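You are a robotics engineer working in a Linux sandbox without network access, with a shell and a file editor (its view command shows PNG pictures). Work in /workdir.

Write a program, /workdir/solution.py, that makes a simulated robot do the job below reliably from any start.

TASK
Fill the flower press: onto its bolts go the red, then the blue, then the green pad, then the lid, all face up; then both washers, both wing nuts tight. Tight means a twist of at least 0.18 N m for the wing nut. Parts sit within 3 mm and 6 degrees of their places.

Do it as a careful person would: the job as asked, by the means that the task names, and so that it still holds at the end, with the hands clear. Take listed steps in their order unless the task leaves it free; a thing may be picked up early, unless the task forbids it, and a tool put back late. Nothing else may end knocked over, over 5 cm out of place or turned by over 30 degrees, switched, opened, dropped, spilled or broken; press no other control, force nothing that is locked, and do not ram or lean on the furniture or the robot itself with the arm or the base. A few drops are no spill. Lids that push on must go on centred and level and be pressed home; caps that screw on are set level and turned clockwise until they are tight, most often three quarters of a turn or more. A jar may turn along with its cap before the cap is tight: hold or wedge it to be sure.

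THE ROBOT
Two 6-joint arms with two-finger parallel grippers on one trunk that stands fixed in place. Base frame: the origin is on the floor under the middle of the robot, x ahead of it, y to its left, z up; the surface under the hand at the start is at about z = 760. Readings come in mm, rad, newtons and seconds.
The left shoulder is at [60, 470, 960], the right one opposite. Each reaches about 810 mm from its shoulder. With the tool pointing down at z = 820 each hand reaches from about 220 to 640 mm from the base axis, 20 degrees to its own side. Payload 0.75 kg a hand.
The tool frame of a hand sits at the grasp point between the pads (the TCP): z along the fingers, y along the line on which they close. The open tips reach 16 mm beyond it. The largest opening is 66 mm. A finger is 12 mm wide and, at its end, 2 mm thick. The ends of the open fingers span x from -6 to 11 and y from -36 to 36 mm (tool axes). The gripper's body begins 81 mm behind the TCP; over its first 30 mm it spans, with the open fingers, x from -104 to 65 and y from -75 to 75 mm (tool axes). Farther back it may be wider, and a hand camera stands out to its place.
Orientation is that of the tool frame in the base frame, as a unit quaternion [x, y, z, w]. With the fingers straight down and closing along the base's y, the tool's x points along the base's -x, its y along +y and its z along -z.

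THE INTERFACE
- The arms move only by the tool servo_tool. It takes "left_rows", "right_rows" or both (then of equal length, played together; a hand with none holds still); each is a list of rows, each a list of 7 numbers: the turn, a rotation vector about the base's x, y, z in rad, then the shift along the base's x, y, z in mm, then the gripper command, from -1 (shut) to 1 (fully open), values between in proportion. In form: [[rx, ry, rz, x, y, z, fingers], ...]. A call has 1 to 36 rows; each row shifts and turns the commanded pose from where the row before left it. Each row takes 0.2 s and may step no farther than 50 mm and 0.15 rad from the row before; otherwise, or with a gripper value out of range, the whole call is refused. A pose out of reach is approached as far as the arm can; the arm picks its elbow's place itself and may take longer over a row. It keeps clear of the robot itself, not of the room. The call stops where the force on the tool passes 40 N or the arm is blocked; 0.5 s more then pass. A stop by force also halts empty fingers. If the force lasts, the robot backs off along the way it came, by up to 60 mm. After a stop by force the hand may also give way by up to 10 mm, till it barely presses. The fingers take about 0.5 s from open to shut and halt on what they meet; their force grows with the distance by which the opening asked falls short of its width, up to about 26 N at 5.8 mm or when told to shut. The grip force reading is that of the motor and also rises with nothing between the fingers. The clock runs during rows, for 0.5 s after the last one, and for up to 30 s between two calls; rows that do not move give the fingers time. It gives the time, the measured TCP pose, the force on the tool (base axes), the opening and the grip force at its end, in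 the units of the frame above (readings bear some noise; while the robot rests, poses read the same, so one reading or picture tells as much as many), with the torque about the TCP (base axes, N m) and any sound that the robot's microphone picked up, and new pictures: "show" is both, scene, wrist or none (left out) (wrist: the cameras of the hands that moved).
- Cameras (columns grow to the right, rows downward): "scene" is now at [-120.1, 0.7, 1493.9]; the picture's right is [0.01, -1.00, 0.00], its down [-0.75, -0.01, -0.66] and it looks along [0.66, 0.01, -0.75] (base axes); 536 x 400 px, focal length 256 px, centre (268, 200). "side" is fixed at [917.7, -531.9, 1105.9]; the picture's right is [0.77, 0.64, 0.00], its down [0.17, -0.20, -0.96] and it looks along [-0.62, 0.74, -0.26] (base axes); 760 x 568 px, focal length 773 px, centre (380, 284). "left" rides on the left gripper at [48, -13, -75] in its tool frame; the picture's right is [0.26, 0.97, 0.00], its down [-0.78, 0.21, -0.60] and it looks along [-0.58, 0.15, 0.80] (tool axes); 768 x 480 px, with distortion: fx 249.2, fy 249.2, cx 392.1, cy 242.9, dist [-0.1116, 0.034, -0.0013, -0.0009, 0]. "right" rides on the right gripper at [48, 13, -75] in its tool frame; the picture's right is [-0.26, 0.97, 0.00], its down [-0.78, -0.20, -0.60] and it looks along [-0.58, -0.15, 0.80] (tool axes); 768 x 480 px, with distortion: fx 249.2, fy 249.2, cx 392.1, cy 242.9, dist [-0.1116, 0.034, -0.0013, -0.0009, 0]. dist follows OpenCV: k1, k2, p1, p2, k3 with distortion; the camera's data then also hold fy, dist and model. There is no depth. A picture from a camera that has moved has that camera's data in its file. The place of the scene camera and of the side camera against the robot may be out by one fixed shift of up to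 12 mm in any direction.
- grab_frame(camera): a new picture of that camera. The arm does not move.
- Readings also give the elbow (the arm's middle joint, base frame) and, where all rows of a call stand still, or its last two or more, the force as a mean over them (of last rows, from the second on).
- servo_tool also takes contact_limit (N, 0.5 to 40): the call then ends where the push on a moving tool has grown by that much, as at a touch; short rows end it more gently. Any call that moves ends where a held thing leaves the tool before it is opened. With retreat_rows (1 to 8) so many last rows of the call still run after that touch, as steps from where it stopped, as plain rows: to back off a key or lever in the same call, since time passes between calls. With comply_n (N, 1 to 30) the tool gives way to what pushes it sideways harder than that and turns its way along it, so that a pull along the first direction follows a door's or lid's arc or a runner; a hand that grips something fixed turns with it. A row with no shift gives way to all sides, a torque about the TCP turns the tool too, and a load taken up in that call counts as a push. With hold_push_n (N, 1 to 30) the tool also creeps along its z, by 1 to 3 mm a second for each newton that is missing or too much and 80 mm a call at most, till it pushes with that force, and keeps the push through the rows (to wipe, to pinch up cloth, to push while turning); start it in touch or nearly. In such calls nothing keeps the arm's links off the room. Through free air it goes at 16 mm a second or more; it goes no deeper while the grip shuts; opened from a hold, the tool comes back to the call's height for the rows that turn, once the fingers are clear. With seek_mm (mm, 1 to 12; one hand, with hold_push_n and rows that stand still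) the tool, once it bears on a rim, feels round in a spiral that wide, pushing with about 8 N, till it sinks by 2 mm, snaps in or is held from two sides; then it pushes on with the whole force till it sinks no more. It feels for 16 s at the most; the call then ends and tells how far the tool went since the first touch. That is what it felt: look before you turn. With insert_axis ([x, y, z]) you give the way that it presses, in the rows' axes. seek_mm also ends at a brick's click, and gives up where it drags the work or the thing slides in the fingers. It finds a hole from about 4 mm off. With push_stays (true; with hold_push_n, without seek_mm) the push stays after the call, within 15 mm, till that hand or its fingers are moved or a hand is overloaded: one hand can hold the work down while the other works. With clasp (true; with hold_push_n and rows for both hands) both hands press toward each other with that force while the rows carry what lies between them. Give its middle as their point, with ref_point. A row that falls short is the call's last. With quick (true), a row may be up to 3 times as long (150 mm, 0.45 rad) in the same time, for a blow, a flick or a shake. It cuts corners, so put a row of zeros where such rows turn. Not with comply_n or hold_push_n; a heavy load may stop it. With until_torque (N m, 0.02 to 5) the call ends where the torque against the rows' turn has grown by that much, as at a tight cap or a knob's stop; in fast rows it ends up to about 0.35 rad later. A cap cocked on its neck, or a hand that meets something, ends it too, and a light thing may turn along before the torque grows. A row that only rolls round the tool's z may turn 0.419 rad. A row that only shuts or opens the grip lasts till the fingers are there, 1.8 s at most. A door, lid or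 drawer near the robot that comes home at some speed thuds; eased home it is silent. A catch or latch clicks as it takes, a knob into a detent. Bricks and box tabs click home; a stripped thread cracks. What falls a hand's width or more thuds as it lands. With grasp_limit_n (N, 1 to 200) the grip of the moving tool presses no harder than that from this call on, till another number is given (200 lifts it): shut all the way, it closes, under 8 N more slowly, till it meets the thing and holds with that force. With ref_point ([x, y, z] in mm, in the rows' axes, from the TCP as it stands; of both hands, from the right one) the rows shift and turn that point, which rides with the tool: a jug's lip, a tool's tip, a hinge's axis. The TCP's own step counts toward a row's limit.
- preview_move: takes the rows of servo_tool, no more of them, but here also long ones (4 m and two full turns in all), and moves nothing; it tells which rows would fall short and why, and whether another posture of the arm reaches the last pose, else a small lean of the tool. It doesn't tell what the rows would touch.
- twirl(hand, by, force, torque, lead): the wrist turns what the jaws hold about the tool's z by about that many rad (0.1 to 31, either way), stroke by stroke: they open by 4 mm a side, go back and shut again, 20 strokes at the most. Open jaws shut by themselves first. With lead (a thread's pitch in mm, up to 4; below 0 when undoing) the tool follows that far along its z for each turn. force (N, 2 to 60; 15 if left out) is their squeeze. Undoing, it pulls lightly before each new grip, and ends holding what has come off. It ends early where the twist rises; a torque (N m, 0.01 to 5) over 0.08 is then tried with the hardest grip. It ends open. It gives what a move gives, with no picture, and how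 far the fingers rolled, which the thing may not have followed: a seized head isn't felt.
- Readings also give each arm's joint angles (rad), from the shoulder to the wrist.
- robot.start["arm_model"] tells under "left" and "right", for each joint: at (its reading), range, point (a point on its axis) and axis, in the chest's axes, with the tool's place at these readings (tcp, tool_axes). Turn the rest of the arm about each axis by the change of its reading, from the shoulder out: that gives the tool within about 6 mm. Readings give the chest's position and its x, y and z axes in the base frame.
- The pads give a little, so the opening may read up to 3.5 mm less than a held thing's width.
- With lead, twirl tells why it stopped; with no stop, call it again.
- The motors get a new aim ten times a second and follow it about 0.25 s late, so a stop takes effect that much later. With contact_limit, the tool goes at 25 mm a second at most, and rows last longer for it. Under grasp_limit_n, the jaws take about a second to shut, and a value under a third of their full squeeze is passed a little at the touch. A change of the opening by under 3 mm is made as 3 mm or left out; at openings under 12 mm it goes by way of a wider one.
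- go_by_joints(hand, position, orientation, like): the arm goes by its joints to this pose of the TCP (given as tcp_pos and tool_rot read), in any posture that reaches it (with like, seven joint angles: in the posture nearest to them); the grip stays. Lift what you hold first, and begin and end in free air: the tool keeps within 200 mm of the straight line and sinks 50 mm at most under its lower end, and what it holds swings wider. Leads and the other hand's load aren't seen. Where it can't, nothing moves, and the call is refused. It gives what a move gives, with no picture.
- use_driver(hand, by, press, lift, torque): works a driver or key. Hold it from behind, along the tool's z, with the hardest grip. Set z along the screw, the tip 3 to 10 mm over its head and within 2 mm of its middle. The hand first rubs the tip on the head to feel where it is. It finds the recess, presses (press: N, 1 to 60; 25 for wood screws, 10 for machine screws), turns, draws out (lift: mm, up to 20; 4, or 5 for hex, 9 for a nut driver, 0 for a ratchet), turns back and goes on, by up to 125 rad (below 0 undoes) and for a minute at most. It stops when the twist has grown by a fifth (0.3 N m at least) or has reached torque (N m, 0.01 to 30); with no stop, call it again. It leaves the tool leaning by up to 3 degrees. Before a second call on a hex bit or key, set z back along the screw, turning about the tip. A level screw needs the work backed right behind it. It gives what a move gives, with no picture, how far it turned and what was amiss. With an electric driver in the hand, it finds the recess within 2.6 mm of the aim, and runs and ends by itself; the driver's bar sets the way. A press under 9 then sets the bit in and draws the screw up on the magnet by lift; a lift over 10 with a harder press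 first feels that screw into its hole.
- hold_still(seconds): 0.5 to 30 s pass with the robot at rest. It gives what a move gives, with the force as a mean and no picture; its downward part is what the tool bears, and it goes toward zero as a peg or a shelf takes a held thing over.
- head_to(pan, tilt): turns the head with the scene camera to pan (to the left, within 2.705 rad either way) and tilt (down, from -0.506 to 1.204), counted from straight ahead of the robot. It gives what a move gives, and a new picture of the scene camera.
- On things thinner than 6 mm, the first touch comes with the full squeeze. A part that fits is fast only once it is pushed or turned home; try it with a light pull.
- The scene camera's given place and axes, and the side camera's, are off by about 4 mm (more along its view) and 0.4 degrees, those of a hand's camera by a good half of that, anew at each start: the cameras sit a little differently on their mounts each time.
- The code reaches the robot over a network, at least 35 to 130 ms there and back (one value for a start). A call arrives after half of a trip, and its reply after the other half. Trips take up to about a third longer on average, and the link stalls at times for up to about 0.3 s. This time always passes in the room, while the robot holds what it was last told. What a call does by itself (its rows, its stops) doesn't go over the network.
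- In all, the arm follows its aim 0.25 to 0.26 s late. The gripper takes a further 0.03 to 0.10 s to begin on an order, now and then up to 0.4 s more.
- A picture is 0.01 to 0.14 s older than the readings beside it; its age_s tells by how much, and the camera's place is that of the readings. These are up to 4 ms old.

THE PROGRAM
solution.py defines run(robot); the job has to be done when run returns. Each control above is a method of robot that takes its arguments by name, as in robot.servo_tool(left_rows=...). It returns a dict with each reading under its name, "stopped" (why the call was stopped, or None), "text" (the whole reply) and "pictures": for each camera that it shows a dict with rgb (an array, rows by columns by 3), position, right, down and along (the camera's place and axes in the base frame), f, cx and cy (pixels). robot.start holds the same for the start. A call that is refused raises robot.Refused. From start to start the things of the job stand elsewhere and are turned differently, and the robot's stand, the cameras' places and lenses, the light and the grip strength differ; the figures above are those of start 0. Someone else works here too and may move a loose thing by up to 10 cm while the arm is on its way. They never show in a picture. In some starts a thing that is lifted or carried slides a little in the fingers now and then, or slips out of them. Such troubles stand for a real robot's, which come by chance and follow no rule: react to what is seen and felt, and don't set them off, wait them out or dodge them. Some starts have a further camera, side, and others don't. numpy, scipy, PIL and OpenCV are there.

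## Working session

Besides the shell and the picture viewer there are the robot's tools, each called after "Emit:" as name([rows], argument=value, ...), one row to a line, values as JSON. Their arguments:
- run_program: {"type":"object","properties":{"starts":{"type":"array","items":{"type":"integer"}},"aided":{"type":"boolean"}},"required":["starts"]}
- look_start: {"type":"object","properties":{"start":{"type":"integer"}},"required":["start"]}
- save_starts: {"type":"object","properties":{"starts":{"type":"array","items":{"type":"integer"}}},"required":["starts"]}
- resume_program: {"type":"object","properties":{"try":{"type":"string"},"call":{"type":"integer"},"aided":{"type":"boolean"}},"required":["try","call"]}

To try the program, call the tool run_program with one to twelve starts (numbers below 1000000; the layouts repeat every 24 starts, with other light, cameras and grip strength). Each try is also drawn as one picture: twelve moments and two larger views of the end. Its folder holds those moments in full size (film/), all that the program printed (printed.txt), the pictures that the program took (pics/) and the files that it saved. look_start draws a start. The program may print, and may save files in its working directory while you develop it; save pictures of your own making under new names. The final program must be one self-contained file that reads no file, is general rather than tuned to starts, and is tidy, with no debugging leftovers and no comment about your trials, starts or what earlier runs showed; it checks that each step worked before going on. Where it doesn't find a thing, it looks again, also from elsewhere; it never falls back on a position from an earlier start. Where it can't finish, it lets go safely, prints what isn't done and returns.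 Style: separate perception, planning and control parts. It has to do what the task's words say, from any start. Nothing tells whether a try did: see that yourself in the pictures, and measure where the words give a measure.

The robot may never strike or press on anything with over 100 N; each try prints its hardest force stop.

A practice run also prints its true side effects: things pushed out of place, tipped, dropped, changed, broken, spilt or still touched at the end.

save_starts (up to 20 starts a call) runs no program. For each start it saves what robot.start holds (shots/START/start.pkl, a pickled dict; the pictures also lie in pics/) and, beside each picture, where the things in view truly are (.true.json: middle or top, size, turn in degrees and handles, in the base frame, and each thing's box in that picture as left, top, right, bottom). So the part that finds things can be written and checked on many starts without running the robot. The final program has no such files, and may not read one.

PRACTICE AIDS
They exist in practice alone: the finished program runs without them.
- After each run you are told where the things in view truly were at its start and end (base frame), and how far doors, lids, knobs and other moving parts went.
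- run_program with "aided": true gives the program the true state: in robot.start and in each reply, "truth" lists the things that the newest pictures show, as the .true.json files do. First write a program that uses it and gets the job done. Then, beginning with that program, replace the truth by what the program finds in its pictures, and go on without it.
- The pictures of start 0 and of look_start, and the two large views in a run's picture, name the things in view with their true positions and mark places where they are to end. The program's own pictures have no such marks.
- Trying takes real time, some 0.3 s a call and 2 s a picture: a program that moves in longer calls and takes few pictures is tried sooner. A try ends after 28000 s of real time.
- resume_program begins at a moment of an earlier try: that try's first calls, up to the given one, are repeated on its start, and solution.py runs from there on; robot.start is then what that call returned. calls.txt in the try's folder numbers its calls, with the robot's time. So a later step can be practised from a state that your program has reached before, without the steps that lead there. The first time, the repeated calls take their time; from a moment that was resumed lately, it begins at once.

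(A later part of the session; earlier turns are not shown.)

```bash
cd /workdir && cat src/40_scene.py src/45_planning.py
```

```text
# ======================================================================================
# Perception 4: finding the parts and keeping track of them
# ======================================================================================

AREA_LOW, AREA_CELLS, AREA_CELL = np.array([190.0, -480.0]), (200, 320), 3.0
AREA = np.dstack([*np.meshgrid(*(low + AREA_CELL * np.arange(n) for low, n in zip(AREA_LOW, AREA_CELLS)), indexing="ij"),
                  np.full(AREA_CELLS, TABLE_Z)])
VIEW_PLAY = spread(0.6, 0.6, 0.004, 0.004)      # how well two views agree once the arms' errors are known

Match = namedtuple("Match", "support pose covariance")
NO_MATCH = Match(0.0, None, None)


def area_cells(points):
    index = ((points[:, :2] - AREA_LOW) / AREA_CELL).round().astype(int)
    return tuple(np.clip(index, 0, np.array(AREA_CELLS) - 1).T)


def convincing(view, shape, sighting, blockers):
    """Polished steel mirrors its surroundings, so its colour proves nothing."""
    return (sighting.support > shape.least_support and sighting.amount > 0.25 * shape.size
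            and (shape.colour in (None, "steel") or view.colour_share(shape, sighting.pose, blockers) > 0.4))


class Scene:
    """The parts and the table. A part has no pose while it is lost, carried or built into the press."""

    def __init__(self, kinematics, cameras):
        self.estimator = Estimator(kinematics, cameras)
        self.press, self.lid = Part("press", Press()), Part("lid", Slab("wood"))
        self.pads = [Part(colour + " pad", Slab(colour)) for colour in ("red", "blue", "green")]
        self.washers = [Part("washer", Washer()) for _ in SIDES]
        self.nuts = [Part("wing nut", Nut()) for _ in SIDES]
        self.rack, self.rack_places = None, []
        self.bare_votes, self.table = np.zeros(AREA_CELLS), np.ones(AREA_CELLS, bool)

    def forget(self):
        for part in self.known():
            part.lose(None)
        self.bare_votes[:], self.table[:] = 0, True
        self.estimator.forget_arms()

    def known(self, but=None):
        parts = self.press, self.lid, *self.pads, *self.washers, *self.nuts
        return [part for part in parts if part.pose is not None and part is not but]

    def things(self, but=None):
        return [(part.shape, part.pose) for part in self.known(but)]

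    def obstacles(self, but=None):
        return self.things(but) + [(Stand(), np.eye(4))] + [(Rack(), self.rack)] * (self.rack is not None)

    def blockers(self, view, but=None):
        return self.things(but) + view.in_the_way

    # ---- The table

    def _area_plan(self, view, z, but=None):
        """Colours of the work area at height z, and which cells the view shows well and clear of known parts."""
        rgb, shown = view.plan(AREA_LOW, AREA_CELLS, AREA_CELL, z)
        shown &= flat_distance(AREA, view.eye) < 1.3 * (view.eye[2] - z)
        beyond = view.eye + (AREA[shown] + UP * (z - TABLE_Z) - view.eye) * (1 + 6 / (view.eye[2] - z))
        shown[shown] = view.sees(beyond, self.blockers(view, but))
        return rgb / view.white, shown

    def note_table(self, view):
        rgb, shown = self._area_plan(view, TABLE_Z)
        bare = (rgb.min(2) > 0.55) & (rgb.min(2) > 0.8 * rgb.max(2))
        self.bare_votes += shown * np.where(bare, 1.0, -1.5)

    def distance_to_things(self, but=None):
        """For each cell of the area: about how far it is from the nearest known thing."""
        points = AREA.reshape(-1, 3) + UP * 5
        return np.min([shape.gap(apply(invert(T), points)) for shape, T in self.obstacles(but)], 0).reshape(AREA_CELLS)

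    def map_table(self, views):
        """Find the part of the table top that holds nothing but the things of the job."""
        for view in views:
            self.note_table(view)
        plain = ndimage.binary_opening((self.bare_votes > 0) | (self.distance_to_things() < 16), iterations=2)
        regions, _ = ndimage.label(plain)
        self.table = regions == regions[area_cells(self.press.middle[None])]

    def _surface_under(self, point):
        """Height of the surface at a point, and whether a small part there might lean on something."""
        column = np.append(point[:2], 0) + np.outer(np.arange(TABLE_Z + 0.5, TABLE_Z + BOLT_TOP), UP)
        gaps = np.min([shape.gap(apply(invert(T), column)) for shape, T in self.obstacles() if not shape.small], 0)
        z = np.max(column[gaps < 0, 2] + 0.5, initial=TABLE_Z)
        return z, bool((gaps[column[:, 2] > z + 3] < np.minimum(column[column[:, 2] > z + 3, 2] - z - 1, 12)).any())

    # ---- Finding a part

    def _spots(self, views, part):
        """Places whose colour or contrast suits the part, the likeliest first."""
        shape, small = part.shape, part.shape.small
        z = TABLE_Z + (7 if small else shape.height + 6)
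        total, count = np.zeros(AREA_CELLS), np.zeros(AREA_CELLS)
        for view in views:
            rgb, shown = self._area_plan(view, z, part)
            mass = likeness(shape.colour, rgb)
            if shape.colour == "steel":
                coarse = np.clip(rgb * 180, 0, 255).astype(np.uint8)
                around = cv2.medianBlur(coarse, 21).astype(float)
                mass *= ramp(np.abs(coarse - around).max(2) / (around.max(2) + 40), 0.04, 0.14)
            total += mass * shown
            count += shown
        mass, cells = total / (count + 0.1), shape.size / AREA_CELL
        if shape.colour == "wood":
            mass = ndimage.grey_opening(mass, 5)
        merit = near = ndimage.gaussian_filter(mass, 0.17 * cells)
        peaks = (near == ndimage.maximum_filter(near, int(0.6 * cells))) & (near > 0.1)
        if small:
            ring = (circle(16)[:, :2] * 0.75 * cells).round().astype(int)
            merit = near / (0.12 + np.sort([np.roll(near, step, (0, 1)) for step in ring], 0)[-4:].mean(0))
        merit = merit * (0.2 + ndimage.binary_erosion(ndimage.binary_fill_holes(self.table), iterations=6))
        return (AREA[peaks] + UP * (z - TABLE_Z))[np.argsort(-merit[peaks])]

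    def _guesses(self, view, part, point, radius):
        """Poses, each with its covariance, in which the part might lie near the point."""
        shape = part.shape
        if part is self.press:
            floors, play = [TABLE_Z], 0
        elif self.rack is None:
            floors, play = [RACK_Z], 0
        elif isinstance(shape, Slab):
            floors, play = [TABLE_Z + 2, RACK_Z, RACK_Z + 12], spread(2, 6, 0.12, 0)
        else:
            z, leaning = self._surface_under(point)
            floors, play = [z], spread(0, 2, 0.15, 0) * leaning
        return [(T, shape.freedom(T) + play) for z in floors for T in match_poses(
            view, shape, [shifted(T, np.append(point[:2], z)) for T in shape.rests()], radius, 3 + 3 * (part in self.nuts))]

    def _views_of(self, views, part, points):
        """The views that show most of these points, the nearest first."""
        showing = [view for view in views if view.sees(points, self.blockers(view, part)).mean() > 0.45
                   and np.linalg.norm(points.mean(0) - view.eye) < 380]
        return sorted(showing, key=lambda view: np.linalg.norm(points.mean(0) - view.eye) / view.sees(points).mean() ** 2)

    def _match(self, views, part, T, covariance):
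        """Fit one pose to several views."""
        supports = []
        for view in views:
            blockers = self.blockers(view, part)
            sighting = best_sighting(view, part.shape, [T], covariance + VIEW_PLAY, blockers)
            if convincing(view, part.shape, sighting, blockers):
                rows, values = sighting.equations()
                S = rows @ (covariance + VIEW_PLAY) @ rows.T + np.eye(6)
                gain = np.linalg.solve(S, rows @ covariance).T
                T = nudged(T, gain @ (values + rows @ step_between(T, view.pose @ sighting.in_camera)))
                covariance = covariance - gain @ S @ gain.T
                supports.append(sighting.support)
            elif not supports:
                break
            else:
                supports.append(min(sighting.support, 0.8 * part.shape.least_support))
        return Match(sum(supports) / (len(views) + 0.2), T, covariance)

    def _is_another(self, part, point):
        """Does a known part of the same colour lie at this point?"""
        return any(other.shape.colour == part.shape.colour and flat_distance(other.middle, point) < min(0.6 * part.shape.size, 35)
                   for other in self.known(part))

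    def _best_match(self, views, part, point, radius, belief=()):
        """Look for the part near a point, also starting from the (pose, covariance) pairs in `belief`."""
        views = self._views_of(views, part, point + circle(12) * min(0.5 * part.shape.size, 50))[:4]
        matches = [self._match(views, part, *guess) for guess in belief if views]
        for first in range(len(views)):
            if all(match.support < part.shape.sure_support - 0.04 * first for match in matches):
                matches += [self._match(views[first:] + views[:first], part, *guess)
                            for guess in self._guesses(views[first], part, point, radius)]
        return max((match for match in matches if not self._is_another(part, apply(match.pose, part.shape.middle))),
                   key=lambda match: match.support, default=NO_MATCH)

    def _accept(self, part, match, enough):
        if match.support > enough:
            self.estimator.put(part, match.pose, match.covariance + spread(0.8, 0, 0, 0.004))
        part.sure = match.support > enough
        return part.sure

    def identify(self, views, part, point):
        """Do these close views show the part near the point?"""
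        shape, belief = part.shape, []
        if part.pose is not None:
            belief = [(part.pose, self.estimator.cov[part.slot, part.slot] + shape.freedom(part.pose))]
        part.lose(point)
        return self._accept(part, self._best_match(views, part, point, 10 + 0.4 * shape.size, belief),
                            (shape.least_support + shape.sure_support) / 2)

    def search(self, views, part):
        """Look for the part all over the views. Unless it is found beyond doubt, returns the likeliest spots."""
        spots = []
        for spot in [spot for spot in self._spots(views, part) if not self._is_another(part, spot)][:5]:
            match = self._best_match(views, part, spot, 0.45 * part.shape.size)
            if self._accept(part, match, part.shape.sure_support):
                return []
            if match.support > part.shape.least_support + 0.04:
                spots.append((match.support, apply(match.pose, part.shape.middle)))
            else:
                spots.append((0, spot))
        return [spot for _, spot in sorted(spots, key=lambda entry: -entry[0])]

    # ---- Tracking in the newest view

    def _follow(self, view, part, shape, play):
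        blockers = self.blockers(view, part)
        if view.expected_edges(shape, part.pose, blockers).weight.sum() < 0.25 * shape.size:
            return None
        doubt = self.estimator.doubt(part.pose[:3, 3], part) + spread(play, play / 2, play / 200, play / 100)
        guesses, sideways = [part.pose], np.sqrt(doubt[0, 0] + doubt[1, 1])
        vague = sideways > 2.5 and shape.colour
        if vague:
            turns = np.arange(-4, 5) * 5 / max(shape.size, 60)
            guesses += match_poses(view, shape, [nudged(part.pose, np.eye(6)[5] * a) for a in turns], 4 * sideways, 2)
        sighting = best_sighting(view, shape, guesses, doubt, blockers)
        if vague and sighting.support < shape.sure_support - 0.04:
            return None
        return sighting if convincing(view, shape, sighting, blockers) else None

    def track(self, view, part):
        """Refine the part's pose; False if the view doesn't show it there."""
        sighting = self._follow(view, part, part.shape, 1.0)
        layered = part is self.press and part.shape.height > BASE_HEIGHT
        return bool(sighting) and self.estimator.absorb(part, sighting, 0.8 if layered else 0.08)

    def track_bolt(self, view, bolt):
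        sighting = self._follow(view, self.press, bolt, 0.5)
        return bool(sighting) and self.estimator.absorb(self.press, sighting, 0.15)

    def held_pose(self, view, shape, expected):
        """The pose of a held part in the tool's frame, or None, and whether it has slid from the expected one."""
        own = View(view.raw, view.camera, None, None)
        own.pose, own.clear = view.camera.mount, view.clear
        firm = best_sighting(own, shape, [expected], np.diag([0.8, 0.25, 0.6, 0.02, 0.03, 0.03]) ** 2)
        if firm.support < shape.least_support + 0.2:
            pitch = 8 / shape.size
            starts = [nudged(expected, np.array([x, 0, z, 0, angle, 0]))
                      for x, z, angle in itertools.product((-4, 0, 4), (0, 3), (-2 * pitch, -pitch, 0, pitch, 2 * pitch))]
            loose = best_sighting(own, shape, starts, np.diag([3, 0.4, 2, 0.06, pitch, 0.06]) ** 2)
            if loose.support > max(firm.support + 0.12, 0.8 * shape.least_support):
                return loose.pose, True
        return (firm.pose if firm.support > 0.8 * shape.least_support else None), False

    # ---- The first look around, while the arms' errors are still unknown

    def _discover(self, view, part):
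        shape, blockers = part.shape, self.blockers(view, part)
        for spot in self._spots([view], part)[:2]:
            for T, freedom in self._guesses(view, part, spot, 80):
                if view.colour_share(shape, T, blockers) < 0.4 or view.sees(apply(T, shape.face), blockers).mean() < 0.7:
                    continue
                sighting = best_sighting(view, shape, [T], self.estimator.doubt(T[:3, 3]) + freedom, blockers)
                if sighting.support > 0.58 and sighting.support_of("hole", "bolt") > 0.5:
                    found = level_pose(*sighting.pose[:2, 3], T[2, 3], yaw_of(sighting.pose))
                    self.estimator.put(part, found, spread(50, 0.2, 0.002, 0.3))
                    if self.estimator.absorb(part, sighting):
                        return
                    part.pose = None

    def study(self, view):
        """Learn the arm's errors from the pads and the press in a view, and add those that are new."""
        self.estimator.begin(view)
        marks = *self.pads, self.press
        known = [part for part in marks if part.pose is not None and np.linalg.norm(part.middle - view.eye) < 330]
        amounts = {part: view.expected_edges(part.shape, part.pose).weight.sum() for part in known}
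        view.agreements = [self.track(view, part) for part in sorted(known, key=amounts.get, reverse=True) if amounts[part] > 90]
        for part in marks:
            if part.pose is None:
                self._discover(view, part)
        return view

    def restudy(self, views):
        """Go over the views afresh, now that the arms' errors are about known, and place the rack under the pads.
        Returns whether the views of each arm mostly agree."""
        self.estimator.doubt_arms()
        for side in SIDES:
            self.estimator.absorb_fingers(side, np.mean([view.raw for view in views if view.side == side], 0))
        for part in (*self.pads, self.press):
            z = TABLE_Z if part is self.press else RACK_Z
            self.estimator.put(part, level_pose(*part.pose[:2, 3], z, yaw_of(part.pose)), spread(20, 0.15, 0.002, 0.1))
            part.sure = True
        for view in views:
            self.study(view)
        self.estimator.anchor(self.press)
        for view in views:
            self.estimator.begin(view)
        self.rack_places = [pad.pose for pad in self.pads]
        middles = apply(invert(self.pads[0].pose), [pad.middle for pad in self.pads])
        centre = apply(self.pads[0].pose, (middles.min(0) + middles.max(0)) / 2)
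        self.rack = level_pose(*centre[:2], TABLE_Z, yaw_of(self.pads[0].pose))
        return all(np.mean([False] + [agrees for view in views if view.side == side for agrees in view.agreements]) > 0.55
                   for side in SIDES)


# ======================================================================================
# Planning 1: ways to grip
# ======================================================================================

# The tool's pose, the opening beforehand, the range of openings that mean a good hold, what speaks against it,
# and how much farther down to aim so that the fingertips bear on the table.
Grip = namedtuple("Grip", "tool opening widths cost bear", defaults=[0.0])
Goal = namedtuple("Goal", "pose cost")


def hand_axes(azimuth, lean=0.0, roll=0.0):
    """Fingers down, then leaning toward the azimuth; the camera is on the far side from it, low if lean > 0."""
    return turn(UP * azimuth) @ turn(-Y_AXIS * lean) @ np.diag([-1.0, 1.0, -1.0]) @ turn(UP * roll)


def pinch(point, axes, floor):
    """The tool pose that has the point midway between the fingers and their lowest corner at the height `floor`."""
    depth = (point[2] - floor - FINGER_CUTS[0, 1] * abs(axes[2, 0])) / -axes[2, 2]
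    return pose(point + axes @ (UP * depth - FINGERTIP), axes)


def held_widths(width):
    return width - 4.0, width + 1.8


def slab_grips(part):
    """Across the width. With a slight lean the camera sees both holes."""
    return [Grip(part.pose @ pinch(part.shape.middle / 2 + X_AXIS * along, hand_axes(azimuth, lean * DEG), 1.5),
                 FULL_OPENING, held_widths(SLAB_WIDTH), ((lean - 15) / 25) ** 2 + (along / 25) ** 2)
            for azimuth in (0, np.pi) for lean in range(-30, 41, 5) for along in (0, -10, 10, -20, 20, -35, 35)]


def upright_grips(part):
    """A flat washer by its rim, or a standing nut by its hub."""
    is_nut = isinstance(part.shape, Nut)
    return [Grip(part.pose @ pinch(UP * 5.5, hand_axes(azimuth * DEG, lean * DEG), 2.0 if is_nut and not lean else 1.0),
                 round(part.shape.width + 15), held_widths(part.shape.width), (lean / 30) ** 2)
            for azimuth in range(0, 360, 180 if is_nut else 15) for lean in (0, 10, 20, 28, 35, 42, -10, -20, -28, -35)]


def hub_grips(part):
    """Straight down, so that the wrist can turn the nut."""
    return [grip for grip in upright_grips(part) if not grip.cost]


def lying_grips(part, azimuths, point, opening, widths, bear):
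    low = apply(part.pose, part.shape.hull)[:, 2].min()
    return [Grip(pinch(apply(part.pose, point), hand_axes(yaw_of(part.pose) + azimuth * DEG, lean * DEG), low + 1.2),
                 opening, widths, (lean / 45) ** 2 + (wrap(azimuth, 90) / 20) ** 2, bear)
            for azimuth in azimuths for lean in (*range(-35, 46, 5), 48, 51)]


def span_grips(part):
    """A lying part where it is widest, so that leaning the hand over sets it upright."""
    return lying_grips(part, (-90, 90), part.shape.waist, round(part.shape.size + 14), held_widths(part.shape.size), 2.5)


def axis_grips(part):
    """A lying part along its axis, only to bring it nearer; the fingers turn it into line."""
    length = part.shape.hull[:, 2].max()
    azimuths = [half + askew for half in (0, 180) for askew in (0, -12, 12, -24, 24)]
    return lying_grips(part, azimuths, UP * length / 2, round(length + 24), (part.shape.height - 4, length + 8), 0.0)


def press_grips(part, bolt=None):
    """By the sides of the base, clear of the bolts and of a hand that works on the given one."""
    grips, skin = [], gripper(FULL_OPENING).skin
    for along, azimuth, lean in itertools.product(range(-70, 71, 10), (0, np.pi), (-36, -30, -20, 20, 30, 38, 45)):
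        tool = pinch(np.array([along, 0, 8.0]), hand_axes(azimuth, lean * DEG), 2.5)
        points = apply(tool, skin)
        body = points[skin[:, 2] < -60]
        gap = min(part.shape.gap(body).min(), Sweep().gap(points - bolt.foot).min() if bolt else np.inf)
        if gap > 5:
            grips.append(Grip(part.pose @ tool, FULL_OPENING, (SLAB_WIDTH - 4, SLAB_WIDTH + 3),
                              ramp(gap, 15, 5) + (along / 120) ** 2))
    return grips


def hub_tool(hub, azimuth):
    """The pose of a hand that is to turn a nut whose underside is at the point `hub`."""
    return pinch(hub + UP * 5, hand_axes(azimuth), hub[2] + 2.5)
```

```bash
cd /workdir && cat src/46_planner.py src/50_control.py
```

```text
# ======================================================================================
# Planning 2: which arm, which grip, where to, and by which way
# ======================================================================================

Move = namedtuple("Move", "arm grip goal cost")     # `grip` is an index into the list of grips
HOPELESS = 25.0                                     # no plan may cost more
OVERHEAD = TABLE_Z + 90                             # above all things of the job
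STROKE_END = {"left": -45 * DEG, "right": -135 * DEG}       # of the last joint; keeps the hand's back outward
WRIST_TURN = 160 * DEG
EASY_REACH = 550.0                                  # from the shoulder, for a hand that points straight down


def least_gap(points, obstacles, margin=0.0):
    return min(np.min(shape.gap(apply(invert(T), points)) - margin) for shape, T in obstacles)


def turned_goals(T, count, cost=0.0):
    return [Goal(T @ level_pose(0, 0, 0, 2 * np.pi * i / count), cost) for i in range(count)]


class Planner:
    def __init__(self, scene, arms):
        self.scene, self.arms = scene, arms

    def other(self, arm):
        return next(other for other in self.arms.values() if other is not arm)

    def other_hand(self, arm):
        return gripper(round(self.other(arm).opening)), self.other(arm).tool

    # ---- What a pose costs

    @staticmethod
    def strain(arm, tool):
        """Grows toward the limits of the arm's reach and of its wrist, and as the hand's body nears the table."""
        slack, height = arm.kin.slack(tool), apply(tool, Gripper.BODY_CORNERS)[:, 2].min() - TABLE_Z
        q = arm.kin.solve(tool, 0.13) if slack > 9 and height > 4 else None
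        if q is None or arm.kin.solve(shifted(tool, UP * 55)) is None:
            return np.inf
        return (1.5 * ramp(slack, 45, 10) ** 2 + 1.5 * ramp(height, 26, 4) ** 2 + ramp(q[4], 0.75, 0.25)
                + ramp(abs(q[3]), 0.9, 2.0) + 0.5 * ramp(np.abs(arm.kin.limits - q[:, None]).min(), 0.4, 0.1) + 0.05 * abs(q[5]))

    def crowding(self, arm, tool, opening, but=None):
        """Grows as the hand nears a thing; the fingertips may graze what is right under them."""
        skin = gripper(opening).skin
        points, back = apply(tool, skin), FINGERTIP[2] - skin[:, 2]
        gap = least_gap(points + np.outer(back < 60, 4 * UP), self.scene.obstacles(but) + [self.other_hand(arm)], 0.03 * back)
        return np.inf if gap < 0.5 or points[:, 2].min() < TABLE_Z - 2 else 2.5 * ramp(gap, 5, 0.5) ** 2

    # ---- Choosing a move

    def best_goal(self, arm, part, hold, opening, goals, bound=HOPELESS):
        """The goal that is cheapest for a part held at the pose `hold` in the tool's frame, with its whole cost."""
        best, to_tool = None, invert(hold)
        options = [Goal(goal.pose, goal.cost + self.strain(arm, goal.pose @ to_tool)) for goal in goals if goal.cost < bound]
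        for T, cost in sorted(options, key=lambda goal: goal.cost)[:12]:
            if cost < bound:
                cost += self.crowding(arm, T @ to_tool, opening, part)
            if cost < bound:
                best, bound = Goal(T, cost), cost - 0.03
        return best

    def choose(self, arms, part, grips, goals, bound=HOPELESS):
        """The cheapest way for one of the arms to take the part to one of the goals, or None."""
        best, cheapest = None, min((goal.cost for goal in goals), default=HOPELESS)
        picks = [Move(arm, i, None, grip.cost + self.strain(arm, grip.tool)) for arm in arms for i, grip in enumerate(grips)]
        for arm, i, _, cost in sorted(picks, key=lambda move: move.cost):
            if cost + cheapest < bound:
                tool, opening = grips[i][:2]
                cost += self.crowding(arm, tool, opening, part)
                goal = self.best_goal(arm, part, invert(tool) @ part.pose, opening, goals, bound - cost)
                if goal:
                    best, bound = Move(arm, i, goal.pose, cost + goal.cost), cost + goal.cost - 0.03
        return best

    # ---- Places to put things

    def lane_gap(self, points):
        """How far points are from the strip along which the press may have to slide into each arm's reach."""
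        press = self.scene.press
        x, y = press.middle[:2]
        left, right = (arm.kin.shoulder[1] - np.sign(arm.kin.shoulder[1])
                       * (BOLT_X + np.sqrt(max(EASY_REACH ** 2 - (x - arm.kin.shoulder[0]) ** 2, 200 ** 2)))
                       for arm in self.arms.values())
        half_x, half_y = np.abs(press.pose[:2, :2]) @ [SLAB_LENGTH / 2, SLAB_WIDTH / 2]
        return np.maximum.reduce([np.abs(points[..., 0] - x) - half_x, points[..., 1] - max(y, left) - half_y,
                                  min(y, right) - half_y - points[..., 1]])

    def free_spots(self, part, carrier, user):
        """A few roomy points of the table, each with a cost, where `carrier` can leave a small part for `user`.
        They keep near the rack, because white things farther back look like bare table."""
        scene, way = self.scene, flat_distance(AREA, part.middle)
        room, inland = scene.distance_to_things(part), ndimage.distance_transform_edt(scene.table) * AREA_CELL
        cost = (3 * ramp(room, 55, 25) ** 2 + 3 * ramp(inland, 75, 30) ** 2 + way / 500
                + np.maximum(flat_distance(AREA, user.kin.shoulder) - EASY_REACH + 10, 0) / 20
                + 6 * ramp(flat_distance(AREA, carrier.kin.shoulder), EASY_REACH + 50, EASY_REACH + 170) ** 2)
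        if part in scene.nuts and carrier is user:
            cost += 8 * ramp(self.lane_gap(AREA), 52, 32)
        cost[(room < 25) | (inland < 30) | ((AREA[..., 0] > scene.rack[0, 3] + 205) & (way > 15))] = np.inf
        spots = []
        while len(spots) < 3 and cost.min() < HOPELESS:
            point = AREA.reshape(-1, 3)[cost.argmin()]
            spots.append((point, cost.min()))
            cost[flat_distance(AREA, point) < 30] = np.inf
        return spots

    def table_goals(self, part, carrier, user, attitudes):
        """The attitudes, which are goals about the origin, turned every way on free spots."""
        return [Goal(level_pose(*point, yaw * DEG) @ T, cost + extra) for point, cost in self.free_spots(part, carrier, user)
                for T, extra in attitudes for yaw in range(0, 360, 30)]

    def relay(self, part, user):
        """The cheapest move, with its kind of grips, that gets a small part upright or at least nearer to `user`."""
        shape = part.shape
        if tilt_of(part.pose) < 35 * DEG:
            ways = [(upright_grips, [Goal(np.eye(4), 0)])]
        else:
            as_it_lies = Goal(shifted(part.pose, -np.append(part.middle[:2], apply(part.pose, shape.hull)[:, 2].min())), 8)
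            sense = np.sign(part.pose[2, 1])
            tipped = [Goal(shape.resting(0, sense * tip * DEG), cost) for tip, cost in ((0, 0), (10, 0.2), (19, 0.9), (27, 2.5))]
            if tilt_of(part.pose) > 105 * DEG:
                tipped.append(Goal(shape.resting(0, sense * np.pi / 2), 6))
            ways = [(span_grips, tipped + [as_it_lies]), (axis_grips, [as_it_lies])]
        best, bound = None, HOPELESS
        for (grips_for, attitudes), arm in itertools.product(ways, (user, self.other(user))):
            move = self.choose([arm], part, grips_for(part), self.table_goals(part, arm, user, attitudes), bound)
            if move:
                best, bound = (move, grips_for), move.cost
        if not best:
            raise NoPlan("no hand can get at the %s" % part.name)
        return best

    def relay_slab(self, slab):
        """The cheapest move, with its kind of grips, to another place on the rack."""
        goals = [goal for T in self.scene.rack_places
                 if least_gap(apply(T, slab.shape.skin), self.scene.things(slab)) > 3 and flat_distance(T[:3, 3], slab.middle) > 30
                 for goal in turned_goals(T, 2, flat_distance(T[:3, 3], self.scene.press.middle) / 300)]
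        move = self.choose(self.arms.values(), slab, slab_grips(slab), goals)
        if not move:
            raise NoPlan("no hand can get at the %s" % slab.name)
        return move, slab_grips

    def can_slide(self, goal):
        """Is the press's straight way to the goal free, and on the table?"""
        press = self.scene.press
        step, obstacles = step_between(press.pose, goal), self.scene.obstacles(press)
        edge = shell(Prism.board(SLAB_LENGTH, SLAB_WIDTH, 3, 7))
        enough = min(7.0, least_gap(apply(press.pose, edge), obstacles) - 0.5)
        swept = np.vstack([apply(nudged(press.pose, step * share), edge) for share in (0.2, 0.5, 1.0)])
        return least_gap(swept, obstacles) > enough and self.scene.table[area_cells(swept)].mean() > 0.98

    def press_goals(self, worker, bolt, home):
        """Poses of the press, near its home, in which `worker` can turn a nut on the bolt."""
        now, goals = self.scene.press.pose, []
        askew = wrap(yaw_of(self.scene.rack) - yaw_of(home), np.pi)
        for x, y, share in itertools.product(range(-48, 13, 12), range(-220, 221, 10), (0, 0.5, 1)):
            T = nudged(home, np.array([x, y, 0, 0, 0, share * askew]))
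            tool = self.stroke_start(worker, apply(T, bolt.tip))
            cost = (flat_distance(T[:3, 3], now[:3, 3]) + flat_distance(T[:3, 3], home[:3, 3])) / 200 + abs(share * askew)
            if worker.kin.slack(tool) > 22:
                goals.append(Goal(T, cost + 2 * self.strain(worker, tool)))
        free = (goal for goal in sorted(goals, key=lambda goal: goal.cost) if goal.cost < HOPELESS and self.can_slide(goal.pose))
        return list(itertools.islice(free, 60))

    # ---- Strokes that turn a nut

    @staticmethod
    def azimuth_at(arm, point, wrist):
        """Which way a hand faces that points straight down at a point with its last joint at `wrist`."""
        return azimuth_of(point - arm.kin.shoulder - arm.kin.stand) + wrist + arm.kin.sense * arm.kin.offsets[5]

    def stroke_start(self, arm, hub):
        return hub_tool(hub, self.azimuth_at(arm, hub, STROKE_END[arm.side] + np.pi))

    def stroke(self, arm, tool, hub, angle):
        """The joint path that turns a pose by the angle about the upright through `hub`."""
        turns = np.linspace(0, angle, int(abs(angle) / 0.14) + 2)[1:]
        return [self.joints(arm, pose(hub, turn(UP * part)) @ shifted(tool, -hub)) for part in turns]

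    # ---- Paths

    @staticmethod
    def joints(arm, tool):
        """Joint angles for the pose or, if it is a little out of reach, for a nearer one."""
        inward = unit((arm.kin.shoulder - tool[:3, 3]) * [1, 1, 0])
        for distance in (0, 2, 5, 10, 20, 35, -10, -30):
            q = arm.kin.solve(shifted(tool, inward * distance), 0.03)
            if q is not None:
                return q
        raise Setback("a pose is out of the %s arm's reach" % arm.side)

    def line(self, arm, start, end):
        step = step_between(start, end)
        count = int(max(np.linalg.norm(step[:3]) / 8, np.linalg.norm(step[3:]) / 0.05)) + 1
        return [self.joints(arm, nudged(start, step * (i + 1) / count)) for i in range(count)]

    def route(self, arm, tool, floor=0.0):
        """Joint paths up, across and down to a pose, as low as the things on the way allow but not under `floor`."""
        skin = gripper(round(max(arm.opening, arm.fingers))).skin[::3]
        if arm.load:
            skin = np.vstack([skin, apply(arm.load.hold, arm.load.part.shape.skin)])
        obstacles = self.scene.obstacles() + [self.other_hand(arm)]

        def raised(T, height):
            return shifted(T, UP * max(0.0, height - apply(T, skin)[:, 2].min()))

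        best, widest = None, -np.inf
        for height in np.unique(np.maximum(TABLE_Z + np.array([35, 60, 84, 104, 135, 190]), floor)):
            start, end = raised(arm.tool, height), raised(tool, height)
            try:
                first, last = self.joints(arm, start), self.joints(arm, end)
                count = int(np.abs((last - first) * [600, 500, 400, 220, 220, 130]).max() / 18) + 2
                across = [self.joints(arm, raised(arm.kin.tool(q), height)) for q in np.linspace(first, last, count)]
                legs = self.line(arm, arm.tool, start), across, self.line(arm, end, tool)
            except Setback:
                continue
            gap = least_gap(np.vstack([apply(arm.kin.tool(q), skin) for q in across]), obstacles)
            if gap > widest + 1:
                best, widest = legs, gap
            if gap > 12:
                break
        if widest < 2:
            raise Setback("the %s hand has no free way" % arm.side)
        return best

    # ---- Where to look from

    @staticmethod
    def viewpoint(arm, camera, point, distance, axes, slant=0.14):
        """A pose with about these axes that shows the point from a distance; it leans as far as reach demands."""
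        outward, skin = unit((point - arm.kin.shoulder) * [1, 1, 0]), gripper(FULL_OPENING).skin
        for lean in np.arange(0, 61, 3) * DEG:
            R = turn(np.cross(outward, UP) * lean) @ axes
            T = pose(point - R @ (camera.mount[:3, 3] + unit([-slant, 0, 1]) * distance), R)
            T = shifted(T, UP * max(0.0, OVERHEAD + 8 - apply(T, skin)[:, 2].min()))
            if arm.kin.solve(T, 0.12) is not None and arm.kin.slack(T) > 22:
                return T
        return None

    def close_viewpoints(self, arm, camera, part, point):
        """Poses all around that show the place, the clearest first."""
        points, clear = point + circle(10) * min(0.5 * part.shape.size, 70), camera.clear_pixels(FULL_OPENING)
        blockers, options = self.scene.things(part) + [self.other_hand(arm)], []
        for wrist in np.array([0, 70, -70, 135, -135]) * DEG:
            axes = hand_axes(self.azimuth_at(arm, point, wrist))
            T = self.viewpoint(arm, camera, point, 185 if part.shape.small else 215, axes, 0.3)
            if T is not None and self.crowding(arm, T, FULL_OPENING) < 0.1:
                options.append((round(camera.sees(T @ camera.mount, points, clear, blockers).mean() * 3), T))
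        return [T for _, T in sorted(options, key=lambda option: -option[0])]

    def peeks(self, arm, camera, tool, points):
        """Two poses beside this one from which the camera sees the points past the load, from different sides."""
        clear, options = camera.clear_pixels(arm.opening), []
        for radius, direction in itertools.product((20, 35, 50), circle(12)):
            T = shifted(tool, radius * direction)
            if arm.kin.solve(T) is not None and least_gap(apply(T, gripper(FULL_OPENING).skin), [self.other_hand(arm)]) > 8:
                place = T @ camera.mount
                shown = camera.sees(place, points, clear, [(arm.load.part.shape, T @ arm.load.hold)]).mean()
                options.append((4 * shown - radius / 150, (place[:3, 3] - points.mean(0))[:2], T))
        if not options:
            raise Setback("there is no room to look at the bolts")
        _, sight, first = max(options, key=lambda option: option[0])
        sideways = unit(sight)[::-1] * [1, -1]
        return [max(options, key=lambda option: option[0] + abs(option[1] @ sideways) / 60)[2], first]

# ======================================================================================
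# Control 1: the arms
# ======================================================================================

MAX_ROWS = 36
WRIST_STIFFNESS = 10.0      # N m per rad

# What a hand carries: the part, its pose in the tool's frame, the grip, and the pose that it was taken from.
Load = namedtuple("Load", "part hold grip origin")


class JointLag:
    """Learns how far each soft joint stays off its command: sag under gravity, and friction."""

    def __init__(self):
        # Per joint: constant part, part per gravity lever, half width of the friction band.
        self.terms = np.array([[0, 0, 3], [-7, 6.7, 6], [5, 0, 5], [0, 6, 3], [1, 5, 3.5], [0, 0, 3]]) * 1e-3
        spread = np.array([[2, 0, 1], [6, 2, 1.5], [6, 2, 2], [2, 3, 1], [2, 3, 1], [2, 0, 1]]) * 1e-3
        self.cov = np.array([np.diag(s ** 2) for s in spread])

    @staticmethod
    def _features(lever, direction):
        loaded = 1 + np.array([0, 0.5, 0, 0, 0, 0]) * np.abs(lever)
        return np.stack([np.ones(6), lever, -direction * loaded], 1)

    def predict(self, lever, direction):
        return (self._features(lever, direction) * self.terms).sum(1)

    def learn(self, lever, direction, lag, travel):
        self.cov[:, 0, 0] += (0.0004 + min(0.01 * travel, 0.003)) ** 2
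        for j, f in enumerate(self._features(lever, direction)):
            if direction[j]:
                gain = self.cov[j] @ f / (f @ self.cov[j] @ f + 0.002 ** 2)
                self.terms[j] += gain * np.clip(lag[j] - f @ self.terms[j], -0.015, 0.015)
                self.cov[j] -= np.outer(gain, f @ self.cov[j])
        self.terms[:, 2] = np.maximum(self.terms[:, 2], 0.001)


class Arm:
    """Moves one arm along joint paths, making up for sag and friction."""

    JUMP = np.array([1.0, 2.2, 2.2, 1.5, 1.5, 1.5]) * 1e-3      # scatter of a joint once it is moved at all

    def __init__(self, robot, side, on_reply):
        self.robot, self.side, self.on_reply = robot, side, on_reply
        self.kin = Kinematics(robot.start, side)
        self.lag = JointLag()
        self.fingers = FULL_OPENING
        self.read(robot.start)
        self.aim = self.q.copy()
        self.load = None

    def read(self, reply):
        """Merge the coarse joint readings with the finer reading of the tool."""
        q = np.array(reply[self.side + "_joint angles"])[JOINTS]
        read = pose(reply[self.side + "_tcp_pos"], Rotation.from_quat(reply[self.side + "_tool_rot"]).as_matrix())
        weight = 1 / np.array([0.17, 0.17, 0.17, 0.0008, 0.0008, 0.0008])
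        J = self.kin.jacobian(q, self.kin.tool(q)[:3, 3]) * weight[:, None]
        error = step_between(self.kin.read_tool(q), read) * weight
        self.q = q + np.linalg.solve(J.T @ J + np.eye(6) / 0.0006 ** 2, J.T @ error)
        self.opening = reply[self.side + "_opening"]
        self.force = np.array(reply[self.side + "_force"])
        self.torque = np.array(reply[self.side + "_wrist_torque"])

    @property
    def tool(self):
        return self.kin.tool(self.q)

    @property
    def wrist(self):
        """The last joint's angle, anticlockwise for a hand that points down."""
        return self.kin.sense * self.q[5]

    @property
    def twist(self):
        """The clockwise torque of the last joint in N m, from how far it trails its command."""
        return WRIST_STIFFNESS * self.kin.sense * (self.q[5] - self.aim[5])

    def _lever(self, q):
        return -self.kin.jacobian(q, apply(self.kin.tool(q), (0, 0, -110)))[2] / 100

    def command_for(self, q, direction=np.zeros(6)):
        return q - self.lag.predict(self._lever(q), direction)

    def reset_aim(self):
        """Give the arm an absolute aim, so that later steps start from a known command."""
        aim = self.command_for(self.q)
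        T = self.kin.read_tool(aim)
        self.on_reply(self.robot.go_by_joints(
            hand=self.side, position=T[:3, 3].tolist(), like=np.insert(aim, 2, 0).tolist(),
            orientation=Rotation.from_matrix(T[:3, :3]).as_quat().tolist()))
        self.aim = aim

    def send(self, aims, fingers=None):
        """Command one row per aim, or several for a long step."""
        rows, last = [], self.kin.read_tool(self.aim)
        for aim, opening in zip(aims, np.broadcast_to(self.fingers if fingers is None else fingers, len(aims))):
            T = self.kin.read_tool(aim)
            step, last, self.fingers = step_between(last, T), T, opening
            pieces = int(max(np.linalg.norm(step[:3]) / 48, np.linalg.norm(step[3:]) / 0.148)) + 1
            rows += [np.roll(step / pieces, 3).tolist() + [float(np.clip(2 * opening / FULL_OPENING - 1, -1, 1))]] * pieces
        for first in range(0, len(rows), MAX_ROWS):
            reply = self.robot.servo_tool(**{self.side + "_rows": rows[first:first + MAX_ROWS]})
            self.on_reply(reply)
            if reply["stopped"]:
                self.aim = self.q
                raise Setback(reply["stopped"])
        self.aim = aims[-1]

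    def follow(self, path, learn=True, rest=True):
        """Go through one joint vector per row, then centre the command in the friction band."""
        direction, mark, aims = np.zeros(6), self.q.copy(), []
        for q in path:
            moved = np.abs(q - mark) > 0.0004
            direction, mark = np.where(moved, np.sign(q - mark), direction), np.where(moved, q, mark)
            aims.append(self.command_for(q, direction))
        travel = np.abs(path[-1] - self.q).max()
        self.send(aims + ([aims[-1], aims[-1], self.command_for(path[-1])] if rest else []))
        if learn:
            self.lag.learn(self._lever(self.q), direction, self.q - aims[-1], travel)

    def _eased(self, qs, speed):
        tools = [self.kin.tool(q) for q in qs]
        steps = np.array([step_between(a, b) for a, b in zip(tools, tools[1:])])
        lengths = np.maximum.reduce([np.linalg.norm(steps[:, :3], axis=1), 260 * np.linalg.norm(steps[:, 3:], axis=1),
                                     np.abs(np.diff(qs, axis=0) * [500, 400, 300, 230, 230, 230]).max(1)])
        along = np.concatenate([[0], np.cumsum(lengths + 1e-6)])
        share = [1.0]
        while max(share) * along[-1] > 0.2 * speed:
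            n = len(share) + 1
            share = np.minimum(np.minimum(np.arange(1, n + 1), np.arange(n, 0, -1)), 4) ** 1.5
            share = share / share.sum()
        return list(np.stack([np.interp(np.cumsum(share) * along[-1], along, qs[:, j]) for j in range(6)], 1))

    def glide(self, *legs, speed=150.0, learn=True):
        """Ease through each list of joint waypoints in turn, at up to `speed` mm a second."""
        path = [self.q]
        for leg in legs:
            path += self._eased(np.array([path[-1], *leg]), speed)
        self.follow(path[1:], learn)

    def correction(self, target, point, tolerance):
        """Joints that bring `point` of the tool nearest to its target, leaving alone those that gain too little."""
        at = self.tool @ pose(point)
        error = step_between(at, target @ pose(point)) / tolerance
        J = self.kin.jacobian(self.q, at[:3, 3]) / np.asarray(tolerance)[:, None]
        scatter = (J ** 2).sum(0) * self.JUMP ** 2
        best, least = np.zeros(6), error @ error
        for used in itertools.product((0.0, 1.0), repeat=6):
            A = J * used
            change = np.linalg.solve(A.T @ A + np.eye(6) / 0.3 ** 2, A.T @ error)
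            cost = np.sum((A @ change - error) ** 2) + scatter @ used
            if cost < least:
                best, least = change, cost
        return self.q + best

    def miss(self, target, point):
        return step_between(self.tool @ pose(point), target @ pose(point))

    def settle(self, target, point, slide, lift, spin=0.015, tries=6):
        """Correct until `point` of the tool is that near to where the target pose puts it."""
        tolerance = np.array([slide, slide, lift, 0.015, 0.015, spin])
        for _ in range(tries):
            q = self.correction(target, point, tolerance)
            if (np.abs(self.miss(target, point)) < tolerance).all() or np.array_equal(q, self.q):
                break
            self.glide([q], speed=40)

    def shoulder_arc(self, point):
        """How a point of the tool shifts, and the joints that do it, as the shoulder alone raises it by 1 mm."""
        shift = self.kin.jacobian(self.q, apply(self.tool, point))[:3, 1]
        return shift / shift[2], np.eye(6)[1] / shift[2]

    def bear_down(self, distance):
        """Aim lower with the shoulder alone, so that the other joints stay put in their friction."""
        self.glide([self.q - self.shoulder_arc(FINGERTIP)[1] * distance], speed=12, learn=False)

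    def open_to(self, opening):
        if abs(opening - self.fingers) > 1:
            self.send([self.aim] * 4, np.linspace(self.opening, opening, 4)[[0, 1, 3, 3]])

    def shut_on(self, widths):
        """Shut gently, then hard. Returns whether the opening has come to rest in the range `widths`."""
        self.send([self.aim] * 6, np.append(np.linspace(self.opening, widths[0], 5)[1:], [0, 0]))
        return self.holds(widths)

    def holds(self, widths):
        return widths[0] < self.opening < widths[1]
```

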